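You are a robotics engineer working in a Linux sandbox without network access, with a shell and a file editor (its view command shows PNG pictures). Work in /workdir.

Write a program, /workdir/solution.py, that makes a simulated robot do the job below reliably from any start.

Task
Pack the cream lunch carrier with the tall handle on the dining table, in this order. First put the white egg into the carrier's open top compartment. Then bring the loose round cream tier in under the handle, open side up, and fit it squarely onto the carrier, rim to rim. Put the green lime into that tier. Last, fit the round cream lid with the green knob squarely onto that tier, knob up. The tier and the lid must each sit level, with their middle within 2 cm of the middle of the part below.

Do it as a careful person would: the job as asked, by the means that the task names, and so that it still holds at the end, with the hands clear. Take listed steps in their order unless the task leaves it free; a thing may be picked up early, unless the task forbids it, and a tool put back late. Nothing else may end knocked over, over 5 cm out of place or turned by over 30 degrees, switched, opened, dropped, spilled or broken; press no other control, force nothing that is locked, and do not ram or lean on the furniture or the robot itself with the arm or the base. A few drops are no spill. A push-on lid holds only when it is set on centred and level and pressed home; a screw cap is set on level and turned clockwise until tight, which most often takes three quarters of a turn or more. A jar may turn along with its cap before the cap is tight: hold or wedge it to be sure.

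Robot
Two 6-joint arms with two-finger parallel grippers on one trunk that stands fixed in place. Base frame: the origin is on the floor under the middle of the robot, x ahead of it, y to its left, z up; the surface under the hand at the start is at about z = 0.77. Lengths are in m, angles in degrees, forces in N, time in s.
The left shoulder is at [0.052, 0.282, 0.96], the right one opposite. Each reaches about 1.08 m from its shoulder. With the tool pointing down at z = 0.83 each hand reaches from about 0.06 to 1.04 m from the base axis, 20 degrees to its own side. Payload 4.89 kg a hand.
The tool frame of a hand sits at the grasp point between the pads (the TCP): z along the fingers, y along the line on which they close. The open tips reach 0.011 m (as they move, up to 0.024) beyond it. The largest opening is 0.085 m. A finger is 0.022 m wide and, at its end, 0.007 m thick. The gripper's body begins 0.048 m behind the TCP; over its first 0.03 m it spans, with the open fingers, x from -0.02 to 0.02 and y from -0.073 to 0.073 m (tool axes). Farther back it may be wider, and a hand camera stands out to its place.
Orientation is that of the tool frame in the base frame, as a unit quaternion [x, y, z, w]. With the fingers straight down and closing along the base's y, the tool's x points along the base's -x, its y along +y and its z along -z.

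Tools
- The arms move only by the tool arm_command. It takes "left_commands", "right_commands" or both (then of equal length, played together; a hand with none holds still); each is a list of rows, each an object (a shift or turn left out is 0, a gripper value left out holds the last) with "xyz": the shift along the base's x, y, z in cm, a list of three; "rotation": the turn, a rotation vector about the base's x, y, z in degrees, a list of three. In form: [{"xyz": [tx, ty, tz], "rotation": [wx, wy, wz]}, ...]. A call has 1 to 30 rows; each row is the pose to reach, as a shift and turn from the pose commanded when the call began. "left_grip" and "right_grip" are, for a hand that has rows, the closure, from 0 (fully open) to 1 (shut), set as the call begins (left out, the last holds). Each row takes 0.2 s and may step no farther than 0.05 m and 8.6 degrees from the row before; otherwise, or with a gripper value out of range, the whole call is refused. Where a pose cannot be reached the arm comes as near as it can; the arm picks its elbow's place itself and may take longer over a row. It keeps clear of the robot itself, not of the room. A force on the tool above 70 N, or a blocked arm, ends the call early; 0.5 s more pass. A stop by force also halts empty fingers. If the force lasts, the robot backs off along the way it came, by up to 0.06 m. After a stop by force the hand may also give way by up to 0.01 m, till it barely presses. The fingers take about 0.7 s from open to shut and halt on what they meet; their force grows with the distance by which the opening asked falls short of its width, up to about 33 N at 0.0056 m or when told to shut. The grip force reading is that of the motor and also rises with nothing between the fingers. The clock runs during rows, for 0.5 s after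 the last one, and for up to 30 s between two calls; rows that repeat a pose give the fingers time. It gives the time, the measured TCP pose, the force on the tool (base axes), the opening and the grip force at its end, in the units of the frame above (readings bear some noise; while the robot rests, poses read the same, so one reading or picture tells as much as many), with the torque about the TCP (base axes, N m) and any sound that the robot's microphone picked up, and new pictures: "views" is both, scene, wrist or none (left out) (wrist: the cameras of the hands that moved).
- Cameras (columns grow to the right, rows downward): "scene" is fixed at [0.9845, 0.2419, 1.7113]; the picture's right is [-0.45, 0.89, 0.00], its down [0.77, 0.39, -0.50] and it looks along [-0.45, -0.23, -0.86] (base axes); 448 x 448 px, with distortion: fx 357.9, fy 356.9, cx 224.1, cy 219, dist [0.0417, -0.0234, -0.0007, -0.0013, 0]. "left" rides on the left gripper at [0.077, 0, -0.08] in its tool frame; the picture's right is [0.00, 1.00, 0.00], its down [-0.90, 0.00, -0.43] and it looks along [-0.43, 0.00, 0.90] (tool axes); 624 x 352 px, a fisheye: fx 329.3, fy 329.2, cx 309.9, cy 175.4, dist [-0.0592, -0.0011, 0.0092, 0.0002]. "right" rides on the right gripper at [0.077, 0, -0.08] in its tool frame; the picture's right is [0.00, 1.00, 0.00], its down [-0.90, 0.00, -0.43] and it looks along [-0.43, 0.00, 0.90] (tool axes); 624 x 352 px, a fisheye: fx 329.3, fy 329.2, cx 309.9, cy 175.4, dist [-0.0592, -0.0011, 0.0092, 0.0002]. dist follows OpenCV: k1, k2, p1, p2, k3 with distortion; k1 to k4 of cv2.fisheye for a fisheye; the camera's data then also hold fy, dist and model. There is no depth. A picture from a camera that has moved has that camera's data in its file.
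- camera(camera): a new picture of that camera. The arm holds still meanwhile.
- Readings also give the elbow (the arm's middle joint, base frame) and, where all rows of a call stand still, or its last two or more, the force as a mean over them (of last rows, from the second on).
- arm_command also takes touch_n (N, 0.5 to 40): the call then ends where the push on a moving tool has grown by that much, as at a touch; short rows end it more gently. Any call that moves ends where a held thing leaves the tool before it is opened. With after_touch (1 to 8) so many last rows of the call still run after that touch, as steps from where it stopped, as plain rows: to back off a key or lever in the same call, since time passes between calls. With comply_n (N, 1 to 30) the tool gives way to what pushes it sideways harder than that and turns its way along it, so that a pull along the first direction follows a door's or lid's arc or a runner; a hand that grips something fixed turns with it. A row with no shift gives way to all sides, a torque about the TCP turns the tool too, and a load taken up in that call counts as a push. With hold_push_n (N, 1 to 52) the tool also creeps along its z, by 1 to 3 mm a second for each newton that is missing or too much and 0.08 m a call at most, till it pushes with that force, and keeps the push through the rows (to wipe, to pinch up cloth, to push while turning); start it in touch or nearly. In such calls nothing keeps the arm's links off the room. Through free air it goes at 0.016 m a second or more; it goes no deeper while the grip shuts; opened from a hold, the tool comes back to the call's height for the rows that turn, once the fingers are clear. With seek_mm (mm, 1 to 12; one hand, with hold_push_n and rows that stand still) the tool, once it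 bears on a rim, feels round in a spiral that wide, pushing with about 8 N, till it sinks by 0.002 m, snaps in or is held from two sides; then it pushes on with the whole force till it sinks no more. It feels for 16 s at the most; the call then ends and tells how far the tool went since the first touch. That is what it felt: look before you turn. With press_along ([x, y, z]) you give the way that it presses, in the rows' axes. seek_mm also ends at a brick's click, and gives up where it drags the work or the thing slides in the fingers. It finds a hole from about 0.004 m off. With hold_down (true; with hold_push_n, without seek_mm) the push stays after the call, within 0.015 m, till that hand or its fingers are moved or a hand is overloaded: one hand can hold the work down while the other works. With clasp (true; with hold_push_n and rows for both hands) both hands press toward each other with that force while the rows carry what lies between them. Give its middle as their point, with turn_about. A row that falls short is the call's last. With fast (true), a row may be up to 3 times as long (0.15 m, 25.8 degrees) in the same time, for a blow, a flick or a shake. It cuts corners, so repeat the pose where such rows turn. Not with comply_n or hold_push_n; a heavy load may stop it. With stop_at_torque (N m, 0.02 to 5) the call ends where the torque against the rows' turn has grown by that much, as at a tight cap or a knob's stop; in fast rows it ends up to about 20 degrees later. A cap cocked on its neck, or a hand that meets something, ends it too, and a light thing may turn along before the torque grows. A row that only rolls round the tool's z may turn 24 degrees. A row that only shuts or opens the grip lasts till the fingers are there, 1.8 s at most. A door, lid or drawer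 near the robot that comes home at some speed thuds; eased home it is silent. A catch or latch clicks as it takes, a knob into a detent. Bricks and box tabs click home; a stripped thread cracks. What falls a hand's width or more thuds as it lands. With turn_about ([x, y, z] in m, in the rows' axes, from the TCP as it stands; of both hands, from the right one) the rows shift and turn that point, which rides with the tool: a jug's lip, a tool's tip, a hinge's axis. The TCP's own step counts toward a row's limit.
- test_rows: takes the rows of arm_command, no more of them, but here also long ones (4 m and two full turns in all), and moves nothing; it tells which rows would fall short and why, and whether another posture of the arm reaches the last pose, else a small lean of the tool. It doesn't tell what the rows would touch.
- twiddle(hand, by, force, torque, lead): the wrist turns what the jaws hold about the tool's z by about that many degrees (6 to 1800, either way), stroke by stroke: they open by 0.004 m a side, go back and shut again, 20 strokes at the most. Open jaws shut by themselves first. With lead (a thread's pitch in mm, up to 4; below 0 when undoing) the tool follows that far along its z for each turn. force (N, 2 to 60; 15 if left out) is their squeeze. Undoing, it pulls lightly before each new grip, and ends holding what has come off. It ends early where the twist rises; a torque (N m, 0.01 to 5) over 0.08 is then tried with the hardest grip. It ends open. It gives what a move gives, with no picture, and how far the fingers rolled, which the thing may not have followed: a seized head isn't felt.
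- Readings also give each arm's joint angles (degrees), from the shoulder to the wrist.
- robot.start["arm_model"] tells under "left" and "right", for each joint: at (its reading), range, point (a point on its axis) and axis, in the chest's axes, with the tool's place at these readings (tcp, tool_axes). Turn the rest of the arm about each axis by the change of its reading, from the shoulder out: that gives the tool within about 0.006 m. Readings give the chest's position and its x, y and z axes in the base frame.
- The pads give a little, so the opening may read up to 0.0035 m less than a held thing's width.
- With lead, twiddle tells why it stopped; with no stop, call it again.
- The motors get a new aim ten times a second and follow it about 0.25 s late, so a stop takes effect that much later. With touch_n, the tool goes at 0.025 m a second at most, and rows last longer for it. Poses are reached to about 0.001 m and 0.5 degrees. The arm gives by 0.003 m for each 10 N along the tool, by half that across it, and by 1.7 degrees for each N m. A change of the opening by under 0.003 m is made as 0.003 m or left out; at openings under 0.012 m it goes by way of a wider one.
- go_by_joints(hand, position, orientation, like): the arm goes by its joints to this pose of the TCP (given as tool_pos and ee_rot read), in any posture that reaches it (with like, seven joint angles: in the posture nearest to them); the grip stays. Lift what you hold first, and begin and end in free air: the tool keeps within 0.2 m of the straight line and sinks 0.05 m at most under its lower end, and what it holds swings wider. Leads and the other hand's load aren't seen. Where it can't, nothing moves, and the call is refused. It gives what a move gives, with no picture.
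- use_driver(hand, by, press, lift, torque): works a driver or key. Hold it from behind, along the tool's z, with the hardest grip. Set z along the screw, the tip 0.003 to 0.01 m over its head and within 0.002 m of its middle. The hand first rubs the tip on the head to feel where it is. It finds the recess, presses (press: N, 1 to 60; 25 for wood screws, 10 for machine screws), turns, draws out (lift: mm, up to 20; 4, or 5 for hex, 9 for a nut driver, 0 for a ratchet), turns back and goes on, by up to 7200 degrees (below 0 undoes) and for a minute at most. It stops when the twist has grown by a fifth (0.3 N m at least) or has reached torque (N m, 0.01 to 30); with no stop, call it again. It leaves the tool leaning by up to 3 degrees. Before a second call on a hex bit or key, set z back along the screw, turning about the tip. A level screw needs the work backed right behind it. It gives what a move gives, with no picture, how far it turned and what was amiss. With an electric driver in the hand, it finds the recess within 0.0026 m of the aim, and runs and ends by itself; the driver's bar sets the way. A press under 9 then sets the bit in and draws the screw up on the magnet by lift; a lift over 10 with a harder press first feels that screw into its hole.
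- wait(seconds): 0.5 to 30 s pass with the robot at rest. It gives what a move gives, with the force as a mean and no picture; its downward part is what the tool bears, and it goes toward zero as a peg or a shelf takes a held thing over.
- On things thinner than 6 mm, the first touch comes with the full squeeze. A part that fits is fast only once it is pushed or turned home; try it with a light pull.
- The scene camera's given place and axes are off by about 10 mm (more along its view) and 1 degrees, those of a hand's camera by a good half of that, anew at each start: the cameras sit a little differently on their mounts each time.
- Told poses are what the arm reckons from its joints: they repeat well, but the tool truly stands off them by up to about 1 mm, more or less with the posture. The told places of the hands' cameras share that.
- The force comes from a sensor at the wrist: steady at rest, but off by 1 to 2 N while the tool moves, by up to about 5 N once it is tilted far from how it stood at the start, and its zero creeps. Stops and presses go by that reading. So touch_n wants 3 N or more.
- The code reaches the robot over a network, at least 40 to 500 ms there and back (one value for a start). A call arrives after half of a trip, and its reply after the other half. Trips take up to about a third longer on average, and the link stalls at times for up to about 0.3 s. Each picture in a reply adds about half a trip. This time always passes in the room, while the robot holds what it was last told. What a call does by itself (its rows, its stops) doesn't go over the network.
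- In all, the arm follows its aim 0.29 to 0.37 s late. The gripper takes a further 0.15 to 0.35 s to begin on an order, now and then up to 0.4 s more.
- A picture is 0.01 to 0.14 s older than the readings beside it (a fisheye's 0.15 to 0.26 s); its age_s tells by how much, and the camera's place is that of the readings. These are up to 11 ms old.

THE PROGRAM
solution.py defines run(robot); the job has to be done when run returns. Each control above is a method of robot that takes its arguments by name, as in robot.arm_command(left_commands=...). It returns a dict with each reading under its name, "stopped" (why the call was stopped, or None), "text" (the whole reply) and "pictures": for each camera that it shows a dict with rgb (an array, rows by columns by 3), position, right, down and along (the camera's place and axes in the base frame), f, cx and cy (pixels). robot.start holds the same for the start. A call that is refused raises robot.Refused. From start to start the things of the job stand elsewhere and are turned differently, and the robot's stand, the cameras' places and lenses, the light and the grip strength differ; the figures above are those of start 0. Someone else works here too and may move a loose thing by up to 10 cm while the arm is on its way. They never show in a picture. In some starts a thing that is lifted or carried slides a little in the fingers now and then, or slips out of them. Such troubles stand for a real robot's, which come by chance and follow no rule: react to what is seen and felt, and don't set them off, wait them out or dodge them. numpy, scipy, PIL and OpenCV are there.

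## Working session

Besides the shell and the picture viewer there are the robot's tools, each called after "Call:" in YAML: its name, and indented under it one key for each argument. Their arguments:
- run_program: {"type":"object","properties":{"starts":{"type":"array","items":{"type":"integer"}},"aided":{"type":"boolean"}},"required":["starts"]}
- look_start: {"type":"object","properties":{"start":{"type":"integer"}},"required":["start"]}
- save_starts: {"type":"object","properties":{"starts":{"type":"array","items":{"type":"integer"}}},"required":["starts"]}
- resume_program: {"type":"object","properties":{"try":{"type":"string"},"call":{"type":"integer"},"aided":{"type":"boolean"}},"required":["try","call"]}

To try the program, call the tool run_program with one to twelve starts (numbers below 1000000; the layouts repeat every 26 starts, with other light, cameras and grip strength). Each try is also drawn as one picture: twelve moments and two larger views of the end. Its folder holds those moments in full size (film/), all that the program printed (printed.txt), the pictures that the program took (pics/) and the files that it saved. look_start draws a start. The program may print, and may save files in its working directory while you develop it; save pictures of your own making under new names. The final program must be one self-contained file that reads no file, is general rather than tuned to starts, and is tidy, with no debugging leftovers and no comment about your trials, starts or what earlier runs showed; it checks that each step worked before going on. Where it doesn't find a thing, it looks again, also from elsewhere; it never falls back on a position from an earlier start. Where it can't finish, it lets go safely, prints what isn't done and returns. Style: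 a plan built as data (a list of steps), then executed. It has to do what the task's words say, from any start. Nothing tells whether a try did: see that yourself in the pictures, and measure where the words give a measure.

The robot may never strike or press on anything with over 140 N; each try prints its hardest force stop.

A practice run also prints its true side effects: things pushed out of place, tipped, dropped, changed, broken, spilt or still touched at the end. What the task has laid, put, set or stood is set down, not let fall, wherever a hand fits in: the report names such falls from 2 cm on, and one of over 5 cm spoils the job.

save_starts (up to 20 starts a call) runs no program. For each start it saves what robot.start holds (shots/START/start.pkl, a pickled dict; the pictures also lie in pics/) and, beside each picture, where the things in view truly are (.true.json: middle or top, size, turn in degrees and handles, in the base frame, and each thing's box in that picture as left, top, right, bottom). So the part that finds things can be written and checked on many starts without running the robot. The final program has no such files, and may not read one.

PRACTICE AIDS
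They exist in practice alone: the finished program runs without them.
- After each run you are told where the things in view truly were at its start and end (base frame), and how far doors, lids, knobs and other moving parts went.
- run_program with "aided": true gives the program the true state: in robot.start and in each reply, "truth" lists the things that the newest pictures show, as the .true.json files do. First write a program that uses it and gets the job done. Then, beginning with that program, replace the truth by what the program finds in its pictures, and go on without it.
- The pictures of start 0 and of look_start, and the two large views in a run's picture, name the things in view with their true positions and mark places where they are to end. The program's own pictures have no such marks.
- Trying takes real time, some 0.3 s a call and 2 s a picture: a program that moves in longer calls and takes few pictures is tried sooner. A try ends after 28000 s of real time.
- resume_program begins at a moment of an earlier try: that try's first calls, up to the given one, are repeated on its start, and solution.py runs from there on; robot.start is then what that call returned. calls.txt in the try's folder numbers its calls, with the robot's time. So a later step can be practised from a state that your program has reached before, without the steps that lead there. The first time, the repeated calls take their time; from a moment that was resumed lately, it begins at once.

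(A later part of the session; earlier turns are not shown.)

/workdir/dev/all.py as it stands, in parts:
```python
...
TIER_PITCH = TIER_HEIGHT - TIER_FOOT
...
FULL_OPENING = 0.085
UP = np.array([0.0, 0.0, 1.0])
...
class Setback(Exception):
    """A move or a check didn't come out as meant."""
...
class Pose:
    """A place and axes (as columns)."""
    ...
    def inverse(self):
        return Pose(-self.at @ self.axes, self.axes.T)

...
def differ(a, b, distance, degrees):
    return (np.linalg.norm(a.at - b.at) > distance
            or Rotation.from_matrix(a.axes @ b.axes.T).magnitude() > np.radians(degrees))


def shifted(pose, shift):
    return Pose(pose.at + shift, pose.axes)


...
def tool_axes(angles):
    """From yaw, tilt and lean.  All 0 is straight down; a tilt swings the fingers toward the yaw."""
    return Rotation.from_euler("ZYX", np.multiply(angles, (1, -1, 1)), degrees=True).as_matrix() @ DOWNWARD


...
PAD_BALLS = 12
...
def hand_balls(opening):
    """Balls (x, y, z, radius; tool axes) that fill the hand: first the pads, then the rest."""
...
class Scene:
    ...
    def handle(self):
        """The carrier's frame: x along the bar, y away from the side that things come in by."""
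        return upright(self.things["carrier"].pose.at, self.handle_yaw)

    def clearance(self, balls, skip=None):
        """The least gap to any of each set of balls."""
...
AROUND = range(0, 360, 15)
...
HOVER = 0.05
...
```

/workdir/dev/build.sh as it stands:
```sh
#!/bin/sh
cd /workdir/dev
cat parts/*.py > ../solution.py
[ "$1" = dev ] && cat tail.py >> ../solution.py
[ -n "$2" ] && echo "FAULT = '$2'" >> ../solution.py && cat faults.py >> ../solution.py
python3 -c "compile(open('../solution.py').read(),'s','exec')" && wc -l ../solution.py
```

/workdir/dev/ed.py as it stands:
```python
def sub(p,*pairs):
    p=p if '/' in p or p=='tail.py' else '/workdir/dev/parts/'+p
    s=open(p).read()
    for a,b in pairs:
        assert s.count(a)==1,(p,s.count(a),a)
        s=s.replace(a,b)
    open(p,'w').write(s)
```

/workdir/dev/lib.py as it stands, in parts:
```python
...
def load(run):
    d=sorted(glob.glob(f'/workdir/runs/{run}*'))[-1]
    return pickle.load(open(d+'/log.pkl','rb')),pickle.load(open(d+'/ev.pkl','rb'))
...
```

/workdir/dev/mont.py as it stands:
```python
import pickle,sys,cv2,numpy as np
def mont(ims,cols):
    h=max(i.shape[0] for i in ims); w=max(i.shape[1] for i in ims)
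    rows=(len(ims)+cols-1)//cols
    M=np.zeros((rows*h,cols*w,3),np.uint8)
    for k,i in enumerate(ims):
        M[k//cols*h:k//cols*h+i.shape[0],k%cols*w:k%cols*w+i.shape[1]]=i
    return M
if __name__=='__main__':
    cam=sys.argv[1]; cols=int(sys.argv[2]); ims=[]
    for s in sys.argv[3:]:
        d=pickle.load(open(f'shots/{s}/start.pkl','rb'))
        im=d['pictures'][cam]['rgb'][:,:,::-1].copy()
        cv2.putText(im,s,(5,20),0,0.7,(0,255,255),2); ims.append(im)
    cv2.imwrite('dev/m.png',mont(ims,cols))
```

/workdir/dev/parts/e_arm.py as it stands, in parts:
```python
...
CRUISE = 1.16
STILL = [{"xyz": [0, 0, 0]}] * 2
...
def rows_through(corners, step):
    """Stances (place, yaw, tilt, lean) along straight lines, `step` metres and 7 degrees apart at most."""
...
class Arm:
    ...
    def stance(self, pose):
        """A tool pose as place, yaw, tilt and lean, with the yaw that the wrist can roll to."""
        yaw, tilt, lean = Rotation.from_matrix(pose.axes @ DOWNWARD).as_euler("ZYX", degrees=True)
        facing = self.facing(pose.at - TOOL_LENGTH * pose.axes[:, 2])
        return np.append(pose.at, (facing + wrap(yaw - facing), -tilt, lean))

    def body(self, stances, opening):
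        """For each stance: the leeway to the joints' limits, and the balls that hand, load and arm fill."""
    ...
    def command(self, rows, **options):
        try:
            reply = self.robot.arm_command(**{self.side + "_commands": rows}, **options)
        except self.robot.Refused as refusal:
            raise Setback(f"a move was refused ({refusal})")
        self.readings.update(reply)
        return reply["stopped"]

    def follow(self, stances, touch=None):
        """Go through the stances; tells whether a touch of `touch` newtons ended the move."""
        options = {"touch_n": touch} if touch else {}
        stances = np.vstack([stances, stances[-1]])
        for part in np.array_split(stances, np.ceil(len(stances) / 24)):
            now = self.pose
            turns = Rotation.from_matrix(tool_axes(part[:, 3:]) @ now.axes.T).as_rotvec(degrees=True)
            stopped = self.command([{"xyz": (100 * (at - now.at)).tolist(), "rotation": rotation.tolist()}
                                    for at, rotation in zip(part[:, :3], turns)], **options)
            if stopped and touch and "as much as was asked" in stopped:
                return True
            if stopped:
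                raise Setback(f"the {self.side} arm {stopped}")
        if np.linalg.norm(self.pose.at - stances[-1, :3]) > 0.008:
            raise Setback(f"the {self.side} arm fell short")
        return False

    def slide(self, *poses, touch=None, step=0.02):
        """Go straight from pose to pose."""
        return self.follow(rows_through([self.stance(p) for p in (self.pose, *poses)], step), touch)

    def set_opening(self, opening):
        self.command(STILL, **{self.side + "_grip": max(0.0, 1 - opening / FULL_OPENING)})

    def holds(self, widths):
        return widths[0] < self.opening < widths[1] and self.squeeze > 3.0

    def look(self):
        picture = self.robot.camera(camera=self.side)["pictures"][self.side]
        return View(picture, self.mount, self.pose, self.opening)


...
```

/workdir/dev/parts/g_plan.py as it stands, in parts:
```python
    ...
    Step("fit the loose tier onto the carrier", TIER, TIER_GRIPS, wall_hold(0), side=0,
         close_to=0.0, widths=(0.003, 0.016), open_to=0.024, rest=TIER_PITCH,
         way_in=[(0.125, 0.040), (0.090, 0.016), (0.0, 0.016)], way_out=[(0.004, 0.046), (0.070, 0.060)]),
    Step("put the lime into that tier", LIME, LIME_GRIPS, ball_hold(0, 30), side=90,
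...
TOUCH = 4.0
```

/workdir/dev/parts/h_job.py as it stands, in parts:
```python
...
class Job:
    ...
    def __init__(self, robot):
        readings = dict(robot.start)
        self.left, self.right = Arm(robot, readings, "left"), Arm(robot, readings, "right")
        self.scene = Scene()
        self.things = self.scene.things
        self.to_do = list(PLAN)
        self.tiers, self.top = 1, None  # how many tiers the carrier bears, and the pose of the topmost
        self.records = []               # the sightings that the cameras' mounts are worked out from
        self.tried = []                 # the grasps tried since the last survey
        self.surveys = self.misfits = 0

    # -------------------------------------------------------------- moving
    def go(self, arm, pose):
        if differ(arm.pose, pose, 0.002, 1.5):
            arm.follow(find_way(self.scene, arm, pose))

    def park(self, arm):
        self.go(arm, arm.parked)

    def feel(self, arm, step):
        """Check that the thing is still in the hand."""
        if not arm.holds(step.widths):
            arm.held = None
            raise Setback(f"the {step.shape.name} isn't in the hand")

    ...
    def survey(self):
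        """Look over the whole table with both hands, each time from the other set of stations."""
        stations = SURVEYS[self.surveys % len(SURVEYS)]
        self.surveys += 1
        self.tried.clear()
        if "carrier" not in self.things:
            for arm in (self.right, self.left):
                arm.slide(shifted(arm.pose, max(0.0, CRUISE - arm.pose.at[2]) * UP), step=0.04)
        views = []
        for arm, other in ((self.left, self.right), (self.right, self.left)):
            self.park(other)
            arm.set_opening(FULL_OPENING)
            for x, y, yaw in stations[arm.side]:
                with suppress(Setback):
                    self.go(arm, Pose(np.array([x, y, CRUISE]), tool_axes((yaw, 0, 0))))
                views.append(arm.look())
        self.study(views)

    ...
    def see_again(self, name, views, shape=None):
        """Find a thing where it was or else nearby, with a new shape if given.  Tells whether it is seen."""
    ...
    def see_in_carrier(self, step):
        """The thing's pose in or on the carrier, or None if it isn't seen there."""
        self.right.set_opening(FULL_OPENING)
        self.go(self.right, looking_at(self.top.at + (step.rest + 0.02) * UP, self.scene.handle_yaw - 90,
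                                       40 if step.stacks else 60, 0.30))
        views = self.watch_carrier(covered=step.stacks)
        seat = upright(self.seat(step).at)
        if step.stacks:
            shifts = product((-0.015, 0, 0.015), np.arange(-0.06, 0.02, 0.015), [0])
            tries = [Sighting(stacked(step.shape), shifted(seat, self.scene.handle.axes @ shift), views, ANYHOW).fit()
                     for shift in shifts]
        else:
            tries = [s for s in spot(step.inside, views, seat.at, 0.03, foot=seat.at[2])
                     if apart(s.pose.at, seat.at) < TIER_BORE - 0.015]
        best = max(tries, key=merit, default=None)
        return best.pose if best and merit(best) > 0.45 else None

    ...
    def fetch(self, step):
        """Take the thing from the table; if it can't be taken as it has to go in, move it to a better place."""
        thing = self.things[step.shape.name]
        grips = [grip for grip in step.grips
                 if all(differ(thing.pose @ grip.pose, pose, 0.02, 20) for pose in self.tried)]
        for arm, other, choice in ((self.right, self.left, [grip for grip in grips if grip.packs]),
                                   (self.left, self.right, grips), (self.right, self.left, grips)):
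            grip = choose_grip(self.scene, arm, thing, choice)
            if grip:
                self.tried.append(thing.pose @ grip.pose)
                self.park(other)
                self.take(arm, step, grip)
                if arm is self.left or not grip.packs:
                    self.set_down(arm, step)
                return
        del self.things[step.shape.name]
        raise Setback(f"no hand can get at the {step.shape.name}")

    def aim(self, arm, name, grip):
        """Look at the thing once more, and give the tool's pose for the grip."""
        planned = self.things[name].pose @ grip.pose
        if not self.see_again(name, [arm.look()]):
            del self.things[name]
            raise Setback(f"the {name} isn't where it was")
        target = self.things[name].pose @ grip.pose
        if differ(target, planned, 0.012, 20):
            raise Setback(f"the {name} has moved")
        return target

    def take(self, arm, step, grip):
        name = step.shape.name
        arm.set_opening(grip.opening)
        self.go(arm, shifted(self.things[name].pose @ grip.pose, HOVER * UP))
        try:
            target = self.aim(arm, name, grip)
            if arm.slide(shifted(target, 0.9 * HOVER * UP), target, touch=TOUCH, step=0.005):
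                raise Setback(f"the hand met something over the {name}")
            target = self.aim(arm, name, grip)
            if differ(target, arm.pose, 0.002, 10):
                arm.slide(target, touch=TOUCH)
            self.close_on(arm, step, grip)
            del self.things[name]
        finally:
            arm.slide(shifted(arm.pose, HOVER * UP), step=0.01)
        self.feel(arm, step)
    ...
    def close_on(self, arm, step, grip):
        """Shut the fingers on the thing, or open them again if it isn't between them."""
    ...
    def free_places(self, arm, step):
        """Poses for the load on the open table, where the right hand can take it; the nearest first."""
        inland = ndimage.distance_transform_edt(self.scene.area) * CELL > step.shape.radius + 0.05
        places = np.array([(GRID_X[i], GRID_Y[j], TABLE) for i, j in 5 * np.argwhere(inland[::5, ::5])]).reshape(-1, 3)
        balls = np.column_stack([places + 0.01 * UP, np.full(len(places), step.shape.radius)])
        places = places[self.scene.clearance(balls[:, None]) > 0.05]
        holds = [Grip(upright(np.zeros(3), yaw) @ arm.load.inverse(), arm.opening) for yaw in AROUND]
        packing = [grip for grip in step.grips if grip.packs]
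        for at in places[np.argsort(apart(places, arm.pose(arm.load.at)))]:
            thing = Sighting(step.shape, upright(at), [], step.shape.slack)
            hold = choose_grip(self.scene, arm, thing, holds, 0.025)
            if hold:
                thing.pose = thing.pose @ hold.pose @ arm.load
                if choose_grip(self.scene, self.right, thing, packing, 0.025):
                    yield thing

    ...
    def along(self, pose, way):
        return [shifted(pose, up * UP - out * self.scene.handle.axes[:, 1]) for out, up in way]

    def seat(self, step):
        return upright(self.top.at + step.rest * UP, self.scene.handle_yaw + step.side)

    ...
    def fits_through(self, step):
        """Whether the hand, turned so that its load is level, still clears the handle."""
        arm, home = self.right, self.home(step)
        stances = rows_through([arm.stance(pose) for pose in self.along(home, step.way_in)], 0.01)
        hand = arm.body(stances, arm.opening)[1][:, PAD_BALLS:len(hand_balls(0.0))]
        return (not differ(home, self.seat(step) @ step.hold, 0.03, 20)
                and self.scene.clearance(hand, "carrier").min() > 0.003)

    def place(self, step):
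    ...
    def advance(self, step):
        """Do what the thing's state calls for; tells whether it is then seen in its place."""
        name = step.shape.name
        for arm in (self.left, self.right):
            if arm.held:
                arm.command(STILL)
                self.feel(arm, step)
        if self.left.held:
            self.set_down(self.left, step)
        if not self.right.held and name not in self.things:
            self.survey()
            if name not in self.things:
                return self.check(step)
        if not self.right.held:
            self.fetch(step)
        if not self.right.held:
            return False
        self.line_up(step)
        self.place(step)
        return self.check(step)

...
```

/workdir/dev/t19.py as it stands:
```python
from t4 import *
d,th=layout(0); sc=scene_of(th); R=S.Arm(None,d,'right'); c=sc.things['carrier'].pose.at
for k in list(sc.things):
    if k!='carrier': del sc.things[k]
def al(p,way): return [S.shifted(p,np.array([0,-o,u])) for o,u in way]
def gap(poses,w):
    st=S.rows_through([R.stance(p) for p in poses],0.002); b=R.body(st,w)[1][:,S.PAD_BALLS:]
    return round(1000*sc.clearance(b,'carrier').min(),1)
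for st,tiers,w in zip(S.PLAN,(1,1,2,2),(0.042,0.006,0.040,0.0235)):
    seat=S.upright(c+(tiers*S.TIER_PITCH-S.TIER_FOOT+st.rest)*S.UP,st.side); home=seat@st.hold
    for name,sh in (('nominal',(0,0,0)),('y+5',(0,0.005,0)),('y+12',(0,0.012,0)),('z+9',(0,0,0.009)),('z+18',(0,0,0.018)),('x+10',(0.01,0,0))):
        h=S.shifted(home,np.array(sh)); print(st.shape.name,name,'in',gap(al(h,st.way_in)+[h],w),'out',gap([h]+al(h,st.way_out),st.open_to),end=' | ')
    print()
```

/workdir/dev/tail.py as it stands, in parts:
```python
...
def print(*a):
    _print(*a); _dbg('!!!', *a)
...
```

View /workdir/dev/m.png

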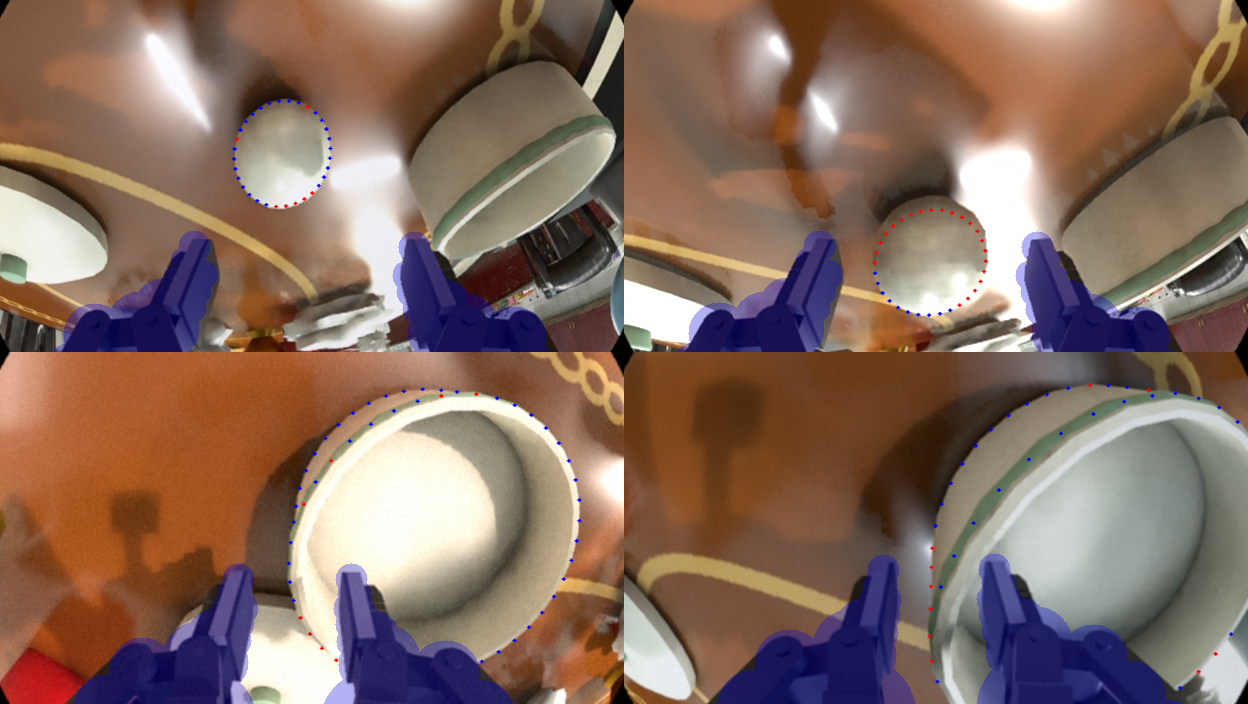

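```bash
cd /workdir/dev && python3 - <<'EOF'
from ed import sub
sub('g_plan.py',
('''open_to=0.024, rest=TIER_PITCH,
         way_in=[(0.125, 0.040), (0.090, 0.016), (0.0, 0.016)], way_out=[(0.004, 0.046), (0.070, 0.060)]),''',
'''open_to=0.052, rest=TIER_PITCH,
         way_in=[(0.125, 0.040), (0.090, 0.016), (0.0, 0.016)],
         way_out=[(0.016, 0.002), (0.016, 0.044), (0.075, 0.060)]),'''))
sub('h_job.py',
('''        self.tried = []                 # the grasps tried since the last survey
''','''        self.failed = []                # the tool poses of grasps that came to nothing
'''),
('''        self.tried.clear()
''',''),
('''            arm.set_opening(FULL_OPENING)
            for x, y, yaw in stations[arm.side]:
                with suppress(Setback):
                    self.go(arm, Pose(np.array([x, y, CRUISE]), tool_axes((yaw, 0, 0))))
''','''            for x, y, yaw in stations[arm.side]:
                with suppress(Setback):
                    self.go(arm, Pose(np.array([x, y, CRUISE]), tool_axes((yaw, 0, 0))))
                    arm.open_wide()
'''),
('''        self.right.set_opening(FULL_OPENING)
''','''        self.right.open_wide()
'''),
('for pose in self.tried)]','for pose in self.failed)]'),
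('''                self.tried.append(thing.pose @ grip.pose)
                self.park(other)
                self.take(arm, step, grip)
''','''                self.park(other)
                self.take(arm, step, grip)
'''),
('''        del self.things[step.shape.name]
        raise Setback(f"no hand can get at the {step.shape.name}")

    def aim(self, arm, name, grip):
        """Look at the thing once more, and give the tool's pose for the grip."""
        planned = self.things[name].pose @ grip.pose
        if not self.see_again(name, [arm.look()]):
            del self.things[name]
            raise Setback(f"the {name} isn't where it was")
        target = self.things[name].pose @ grip.pose
        if differ(target, planned, 0.012, 20):
            raise Setback(f"the {name} has moved")
        return target

    def take(self, arm, step, grip):
        name = step.shape.name
        arm.set_opening(grip.opening)
        self.go(arm, shifted(self.things[name].pose @ grip.pose, HOVER * UP))
        try:
            target = self.aim(arm, name, grip)
            if arm.slide(shifted(target, 0.9 * HOVER * UP), target, touch=TOUCH, step=0.005):
                raise Setback(f"the hand met something over the {name}")
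            target = self.aim(arm, name, grip)
            if differ(target, arm.pose, 0.002, 10):
                arm.slide(target, touch=TOUCH)
            self.close_on(arm, step, grip)
            del self.things[name]
        finally:
''','''        del self.things[step.shape.name]
        self.failed.clear()
        raise Setback(f"no hand can get at the {step.shape.name}")

    def take(self, arm, step, grip):
        """Go over the thing, look at it once more, come down feeling, shut the fingers and lift."""
        name = step.shape.name
        planned = self.things[name].pose @ grip.pose
        self.failed.append(planned)
        arm.set_opening(grip.opening)
        self.go(arm, shifted(planned, HOVER * UP))
        try:
            if not self.see_again(name, [arm.look()]):
                del self.things[name]
                raise Setback(f"the {name} isn't where it was")
            target = self.things[name].pose @ grip.pose
            if differ(target, planned, 0.012, 20):
                raise Setback(f"the {name} has moved")
            if arm.slide(shifted(target, 0.9 * HOVER * UP), target, touch=TOUCH, step=0.005):
                raise Setback(f"the hand met something over the {name}")
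            self.close_on(arm, step, grip)
            self.failed.pop()
            del self.things[name]
        finally:
'''),
('@ arm.load.inverse(), arm.opening) for yaw in AROUND]','@ arm.load.inverse(), step.open_to) for yaw in AROUND]'),
('''        """Whether the hand, turned so that its load is level, still clears the handle."""
        arm, home = self.right, self.home(step)
        stances = rows_through([arm.stance(pose) for pose in self.along(home, step.way_in)], 0.01)
        hand = arm.body(stances, arm.opening)[1][:, PAD_BALLS:len(hand_balls(0.0))]
        return (not differ(home, self.seat(step) @ step.hold, 0.03, 20)
                and self.scene.clearance(hand, "carrier").min() > 0.003)
''','''        """Whether the hand, turned so that its load is level, clears the handle going in and coming out."""
        arm, home = self.right, self.home(step)
        for way, opening in ((step.way_in, arm.opening), ([(0, 0)] + step.way_out, step.open_to)):
            stances = rows_through([arm.stance(pose) for pose in self.along(home, way)], 0.005)
            hand = arm.body(stances, opening)[1][:, PAD_BALLS:len(hand_balls(opening))]
            if self.scene.clearance(hand, "carrier").min() < 0.004:
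                return False
        return not differ(home, self.seat(step) @ step.hold, 0.03, 20)
'''),
('''                arm.command(STILL)
                self.feel(arm, step)
''','''                arm.command(STILL)
                with suppress(Setback):
                    self.feel(arm, step)
'''),
('''        self.misfits = 0
        for _''','''        self.misfits, self.failed = 0, []
        for _'''))
sub('e_arm.py',
('''    def holds(self''','''    def open_wide(self):
        if self.opening < FULL_OPENING - 0.003:
            self.set_opening(FULL_OPENING)

    def holds(self'''),
('''                raise Setback(f"the {self.side} arm {stopped}")''','''                raise Setback(stopped.split(";")[0])'''))
EOF
python3 t19.py | sed -n 2p; (for k in 0 3; do python3 dry.py $k; done) 2>&1 | grep -v 'OK [0-9]* [0-9]* \[\]' | grep -v "OK.*\['relay [a-z]* by left to \[[-0-9. ]*\]'\]"; ./build.sh dev setdown,askew
```

```text
tier nominal in 17.9 out 18.8 | tier y+5 in 15.1 out 13.8 | tier y+12 in 12.3 out 6.8 | tier z+9 in 11.6 out 18.8 | tier z+18 in 7.4 out 12.2 | tier x+10 in 17.9 out 18.8 | 
1404 ../solution.py
```

Call:
run_program:
  starts: [18,21,23,24,25,43]
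  aided: true

```text
start 18: the program ran to its end; ended at 574 s after 224 calls; force stops 0; side effects: none; picture: runs/011_start18/film.png
truly, at the start (base frame, m): duck egg middle [0.647, -0.114, 0.79], turned -153.0 degrees; lunch carrier tier top [0.71, -0.27, 0.829], turned 180.0 degrees; lunch carrier tier middle [0.472, 0.341, 0.799], turned -125.0 degrees; lunch carrier tier middle [0.71, -0.27, 0.848], turned 180.0 degrees; lime middle [0.486, -0.071, 0.789], turned -2.0 degrees; lunch carrier tier top [0.472, 0.341, 0.78], turned -125.0 degrees; lunch carrier lid middle [0.79, 0.125, 0.792], turned 152.0 degrees; lunch carrier middle [0.71, -0.27, 0.903], turned 180.0 degrees; peanuts jar lid middle [0.38, 0.05, 0.854], turned 180.0 degrees; peanuts jar middle [0.38, 0.05, 0.814], turned 180.0 degrees; ice flask lid middle [0.875, -0.08, 0.943], turned 180.0 degrees; ice flask middle [0.875, -0.085, 0.845], turned 180.0 degrees; toothpick pot lid middle [0.385, 0.52, 0.857], turned 180.0 degrees
truly, at the end (base frame, m): lunch carrier tier middle [0.72, -0.271, 0.902], turned -178.0 degrees; lunch carrier tier middle [0.719, -0.272, 0.848], turned 174.0 degrees; lunch carrier lid middle [0.72, -0.271, 0.949], turned -119.0 degrees; toothpick pot lid middle [0.385, 0.52, 0.857], turned 180.0 degrees; toothpick pot middle [0.385, 0.52, 0.808], turned 180.0 degrees; knotted prawn cracker bag middle [0.525, 0.63, 0.812], turned -160.0 degrees
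Trying again to fit the loose tier onto the carrier: the tier lay askew in the hand.
Trying again to fit the loose tier onto the carrier: the tier sat askew.
Trying again to fit the lid onto that tier: stopped in row 12 (right hand): the held thing left the tool.
Trying again to fit the lid onto that tier: the lid sat askew.
Trying again to fit the lid onto that tier: the lid didn't settle.

start 21: the program ran to its end; ended at 615 s after 238 calls; force stops 0; side effects: none; picture: runs/011_start21/film.png
truly, at the start (base frame, m): duck egg middle [0.737, 0.078, 0.79], turned -129.0 degrees; lunch carrier tier top [0.76, -0.27, 0.829], turned -180.0 degrees; lunch carrier tier middle [0.547, 0.379, 0.799], turned 167.0 degrees; lunch carrier tier middle [0.76, -0.27, 0.848], turned -180.0 degrees; lime middle [0.683, -0.08, 0.789], turned -99.0 degrees; lunch carrier tier top [0.547, 0.379, 0.78], turned 167.0 degrees; lunch carrier lid middle [0.88, 0.247, 0.792], turned 66.0 degrees; toothpick pot lid middle [0.435, 0.52, 0.857], turned -180.0 degrees; peanuts jar lid middle [0.43, 0.05, 0.854], turned 180.0 degrees; toothpick pot middle [0.435, 0.52, 0.808], turned -180.0 degrees; peanuts jar middle [0.43, 0.05, 0.814], turned -180.0 degrees; lunch carrier middle [0.76, -0.27, 0.903], turned 180.0 degrees; knotted prawn cracker bag middle [0.575, 0.63, 0.812], turned -160.0 degrees; knotted rice cake bag middle [0.84, 0.54, 0.826], turned -160.0 degrees; ice flask lid middle [0.925, -0.08, 0.943], turned -180.0 degrees
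truly, at the end (base frame, m): lunch carrier tier middle [0.76, -0.271, 0.902], turned 179.0 degrees; lunch carrier tier middle [0.76, -0.271, 0.848], turned 180.0 degrees; lunch carrier lid middle [0.76, -0.271, 0.949], turned 135.0 degrees; toothpick pot lid middle [0.435, 0.52, 0.857], turned -180.0 degrees; toothpick pot middle [0.435, 0.52, 0.808], turned -180.0 degrees
Trying again to fit the loose tier onto the carrier: the tier lay askew in the hand.
Trying again to fit the loose tier onto the carrier: the tier sat askew.
Trying again to fit the lid onto that tier: stopped in row 7 (right hand): the held thing left the tool.
Trying again to fit the lid onto that tier: the lid lay askew in the hand.
Trying again to fit the lid onto that tier: the lid sat askew.

start 23: the program ran to its end; ended at 549 s after 201 calls; force stops 0; side effects: none; picture: runs/011_start23/film.png
truly, at the start (base frame, m): duck egg middle [0.66, -0.107, 0.79], turned -169.0 degrees; lunch carrier tier top [0.71, -0.27, 0.829], turned 180.0 degrees; lunch carrier tier middle [0.471, 0.387, 0.799], turned 96.0 degrees; lunch carrier tier middle [0.71, -0.27, 0.848], turned 180.0 degrees; lime middle [0.562, -0.221, 0.789], turned -90.0 degrees; lunch carrier tier top [0.471, 0.387, 0.78], turned 96.0 degrees; lunch carrier lid middle [0.773, 0.133, 0.792], turned -46.0 degrees; lunch carrier middle [0.71, -0.27, 0.903], turned 180.0 degrees; ice flask lid middle [0.875, -0.08, 0.943], turned 180.0 degrees; peanuts jar lid middle [0.38, 0.05, 0.854], turned 180.0 degrees; toothpick pot lid middle [0.385, 0.52, 0.857], turned 180.0 degrees; peanuts jar middle [0.38, 0.05, 0.814], turned 180.0 degrees; knotted rice cake bag middle [0.79, 0.54, 0.826],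 turned -160.0 degrees; ice flask middle [0.875, -0.085, 0.845], turned 180.0 degrees; toothpick pot middle [0.385, 0.52, 0.808], turned 180.0 degrees; knotted prawn cracker bag middle [0.525, 0.63, 0.812], turned -160.0 degrees
truly, at the end (base frame, m): lunch carrier tier middle [0.71, -0.269, 0.902], turned 71.0 degrees; lunch carrier tier middle [0.71, -0.27, 0.848], turned 180.0 degrees; lunch carrier lid middle [0.71, -0.269, 0.949], turned 13.0 degrees; toothpick pot lid middle [0.385, 0.52, 0.857], turned 180.0 degrees; toothpick pot middle [0.385, 0.52, 0.808], turned 180.0 degrees; knotted prawn cracker bag middle [0.525, 0.63, 0.812], turned -160.0 degrees
Trying again to fit the loose tier onto the carrier: the tier has moved.
Trying again to fit the loose tier onto the carrier: the tier has moved.
Trying again to fit the loose tier onto the carrier: the tier lay askew in the hand.
Trying again to fit the loose tier onto the carrier: the tier sat askew.
Trying again to fit the lid onto that tier: the lid lay askew in the hand.
Trying again to fit the lid onto that tier: the lid sat askew.

start 24: the program ran to its end; ended at 484 s after 195 calls; force stops 0; side effects: none; picture: runs/011_start24/film.png
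truly, at the start (base frame, m): duck egg middle [0.527, -0.23, 0.79], turned 44.0 degrees; lunch carrier tier top [0.76, -0.32, 0.829], turned 180.0 degrees; lunch carrier tier middle [0.521, 0.27, 0.799], turned -39.0 degrees; lunch carrier tier middle [0.76, -0.32, 0.848], turned 180.0 degrees; lime middle [0.659, -0.128, 0.789], turned -124.0 degrees; lunch carrier tier top [0.521, 0.27, 0.78], turned -39.0 degrees; lunch carrier lid middle [0.788, 0.126, 0.792], turned -94.0 degrees; peanuts jar lid middle [0.43, 0.0, 0.854], turned 180.0 degrees; peanuts jar middle [0.43, 0.0, 0.814], turned 180.0 degrees; lunch carrier middle [0.76, -0.32, 0.903], turned 180.0 degrees; toothpick pot lid middle [0.435, 0.47, 0.857], turned 180.0 degrees; toothpick pot middle [0.435, 0.47, 0.808], turned 180.0 degrees; ice flask lid middle [0.925, -0.13, 0.943], turned 180.0 degrees
truly, at the end (base frame, m): lunch carrier tier middle [0.759, -0.324, 0.902], turned -73.0 degrees; lunch carrier tier middle [0.758, -0.325, 0.848], turned -180.0 degrees; lunch carrier lid middle [0.758, -0.324, 0.949], turned -50.0 degrees; toothpick pot lid middle [0.435, 0.47, 0.857], turned 180.0 degrees; toothpick pot middle [0.435, 0.47, 0.808], turned 180.0 degrees
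Trying again to fit the loose tier onto the carrier: the tier lay askew in the hand.
Trying again to fit the loose tier onto the carrier: the tier sat askew.
Trying again to fit the lid onto that tier: the lid lay askew in the hand.
Trying again to fit the lid onto that tier: the lid sat askew.

start 25: the program ran to its end; ended at 480 s after 196 calls; force stops 0; side effects: none; picture: runs/011_start25/film.png
truly, at the start (base frame, m): duck egg middle [0.38, -0.07, 0.79], turned 90.0 degrees; lunch carrier tier top [0.71, -0.27, 0.829], turned 180.0 degrees; lunch carrier tier middle [0.455, 0.209, 0.799], turned -40.0 degrees; lunch carrier tier middle [0.71, -0.27, 0.848], turned 180.0 degrees; lime middle [0.367, -0.296, 0.789], turned 84.0 degrees; lunch carrier tier top [0.455, 0.209, 0.78], turned -40.0 degrees; lunch carrier lid middle [0.821, 0.27, 0.792], turned 26.0 degrees; peanuts jar lid middle [0.38, 0.05, 0.854], turned 180.0 degrees; peanuts jar middle [0.38, 0.05, 0.814], turned 180.0 degrees; lunch carrier middle [0.71, -0.27, 0.903], turned 180.0 degrees; ice flask lid middle [0.875, -0.08, 0.943], turned 180.0 degrees; toothpick pot lid middle [0.385, 0.52, 0.857], turned 180.0 degrees
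truly, at the end (base frame, m): lunch carrier tier middle [0.717, -0.271, 0.902], turned -109.0 degrees; lunch carrier tier middle [0.717, -0.271, 0.848], turned 177.0 degrees; lunch carrier lid middle [0.717, -0.271, 0.949], turned 83.0 degrees; toothpick pot lid middle [0.385, 0.52, 0.857], turned 180.0 degrees; toothpick pot middle [0.385, 0.52, 0.808], turned 180.0 degrees; knotted prawn cracker bag middle [0.525, 0.63, 0.812], turned -160.0 degrees
Trying again to fit the loose tier onto the carrier: the tier lay askew in the hand.
Trying again to fit the loose tier onto the carrier: the tier sat askew.
Trying again to fit the lid onto that tier: the lid lay askew in the hand.
Trying again to fit the lid onto that tier: the lid sat askew.

start 43: the program ran to its end; ended at 732 s after 284 calls; force stops 0; side effects: none; picture: runs/011_start43/film.png
truly, at the start (base frame, m): duck egg middle [0.539, 0.242, 0.79], turned 162.0 degrees; lunch carrier tier top [0.71, -0.22, 0.829], turned 180.0 degrees; lunch carrier tier middle [0.371, 0.303, 0.799], turned -28.0 degrees; lunch carrier tier middle [0.71, -0.22, 0.848], turned 180.0 degrees; lime middle [0.534, -0.229, 0.789], turned -119.0 degrees; lunch carrier tier top [0.371, 0.303, 0.78], turned -28.0 degrees; lunch carrier lid middle [0.732, 0.252, 0.792], turned 16.0 degrees; lunch carrier middle [0.71, -0.22, 0.903], turned 180.0 degrees; peanuts jar lid middle [0.38, 0.1, 0.854], turned 180.0 degrees; ice flask lid middle [0.875, -0.03, 0.943], turned 180.0 degrees; peanuts jar middle [0.38, 0.1, 0.814], turned 180.0 degrees; knotted rice cake bag middle [0.79, 0.59, 0.826], turned -160.0 degrees; toothpick pot lid middle [0.385, 0.57, 0.857], turned 180.0 degrees; ice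 flask middle [0.875, -0.035, 0.845], turned 180.0 degrees
truly, at the end (base frame, m): lunch carrier tier middle [0.709, -0.218, 0.902], turned -73.0 degrees; lunch carrier tier middle [0.71, -0.22, 0.848], turned 180.0 degrees; lunch carrier lid middle [0.71, -0.219, 0.949], turned 80.0 degrees; toothpick pot lid middle [0.385, 0.57, 0.857], turned 180.0 degrees; toothpick pot middle [0.385, 0.57, 0.808], turned 180.0 degrees
Trying again to fit the loose tier onto the carrier: the tier lay askew in the hand.
Trying again to fit the loose tier onto the carrier: the tier sat askew.
Trying again to fit the lid onto that tier: stopped in row 7 (right hand): the held thing left the tool.
Trying again to fit the lid onto that tier: stopped in row 4 (right hand): the held thing left the tool.
Trying again to fit the lid onto that tier: stopped in row 14 (right hand): the held thing left the tool.
Trying again to fit the lid onto that tier: the lid sat askew.
Trying again to fit the lid onto that tier: the lid didn't settle.
```

```bash
cd /workdir/dev && cat > t21.py <<'EOF'
from lib import *
for run in sys.argv[1:]:
    L=pickle.load(open(f'/workdir/runs/{run}/log.pkl','rb')); last=None
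    for i,l in enumerate(L):
        for t in l[3] or []:
            if t['name']=='lunch carrier':
                c=(t['centre'][0],t['centre'][1],t['yaw'])
                if last and (np.hypot(c[0]-last[0],c[1]-last[1])>0.0015): print(run,'carrier',last,'->',c,'between t',lt,'and',l[2]['time_s'],'pic',i)
                last=c; lt=l[2]['time_s']
EOF
python3 t21.py 011_start18 011_start24 011_start25; cd ../runs; for s in 18 21 43; do echo == $s; grep -B4 "^ .*held thing left" 011_start$s/dbg.txt | grep -v "see_top\|carrier True" | sed 's/cpu.*//; s/stopped in //; s/(right hand): the held thing left the tool; the commanded pose is now the measured one//' | cut -c1-150; done
```

```text
011_start18 carrier (0.71, -0.27, 180.0) -> (0.714, -0.271, 178.0) between t 229.8 and 252.6 pic 23
== 18
362.2 see_load [33] lid [0.0, 0.6, -0.3] tilt 0.2/0 load [36.6  0.4 45.4] 
379.2 see_load [34, 35] lid [-0.9, -0.5, 0.3] tilt 1.3/1 load [39.9 -0.1 47.9] 
    394.0 right {} row 12  [0.5142, -0.1806, 0.9062] w 0.0 18.1 F [-1.5, -1.3, -0.4] 
== 21
    342.4 right {'right_grip': 0.45882352941176474}  [0.7582, -0.3379, 1.0898] w 0.0464 0.1 F [0.4, -0.2, -0.4] 
350.7 see_again [32] lid True [-0.1, -0.0, 0.0] tilt 0.0/0 merit 0.87 
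    354.5 right {'touch_n': 4.0}  [0.8707, 0.2412, 0.8266] w 0.0464 0.0 F [1.1, -0.5, -1.0] 
    356.3 right {'right_grip': 1.0}  [0.8707, 0.2411, 0.8265] w 0.0236 30.2 F [1.3, -0.4, -0.9] 
    358.1 right {} row 7  [0.8704, 0.2412, 0.8759] w 0.0 18.1 F [1.4, -0.4, -1.8] 
== 43
    344.3 right {'right_grip': 0.45882352941176474}  [0.709, -0.2848, 1.0897] w 0.046 0.0 F [-0.1, -0.2, 0.3] 
349.9 see_again [32] lid True [1.2, 0.1, 0.0] tilt 0.0/0 merit 0.81 
    353.6 right {'touch_n': 4.0}  [0.7233, 0.2467, 0.8268] w 0.046 0.1 F [0.6, 1.8, -0.7] 
    355.3 right {'right_grip': 1.0}  [0.7233, 0.2467, 0.8269] w 0.0237 31.5 F [0.6, 1.6, -0.6] 
    357.4 right {} row 7  [0.7233, 0.2464, 0.8768] w 0.0 25.9 F [0.2, 1.1, -1.2] 
--
429.2 see_again [42] lid True [0.7, 0.8, 0.0] tilt 0.0/0 merit 0.71 
    432.9 right {'touch_n': 4.0}  [0.7204, 0.2399, 0.8266] w 0.0463 0.0 F [0.6, 1.4, -0.4] 
    434.7 right {'right_grip': 1.0}  [0.7204, 0.24, 0.8267] w 0.0237 32.3 F [0.6, 1.5, -0.2] 
436.9 see_load [43] lid [0.8, 0.4, 0.6] tilt 0.9/1 load [40.8 -0.1 48.8] 
    443.6 right {} row 4  [0.5094, -0.1955, 1.0289] w 0.0 25.6 F [-0.2, 2.0, -1.0] 
--
517.2 see_load [53] lid [0.6, 0.5, 0.6] tilt 0.3/0 load [36.3 -0.2 43.9] 
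530.3 see_load [54, 55] lid [0.3, 0.2, -0.3] tilt 1.0/1 load [40.1  0.1 47.1] 
    548.8 right {'touch_n': 4.0} row 14  [0.5121, -0.0971, 0.8529] w 0.0 25.9 F [-0.2, 1.3, -0.3] 
```

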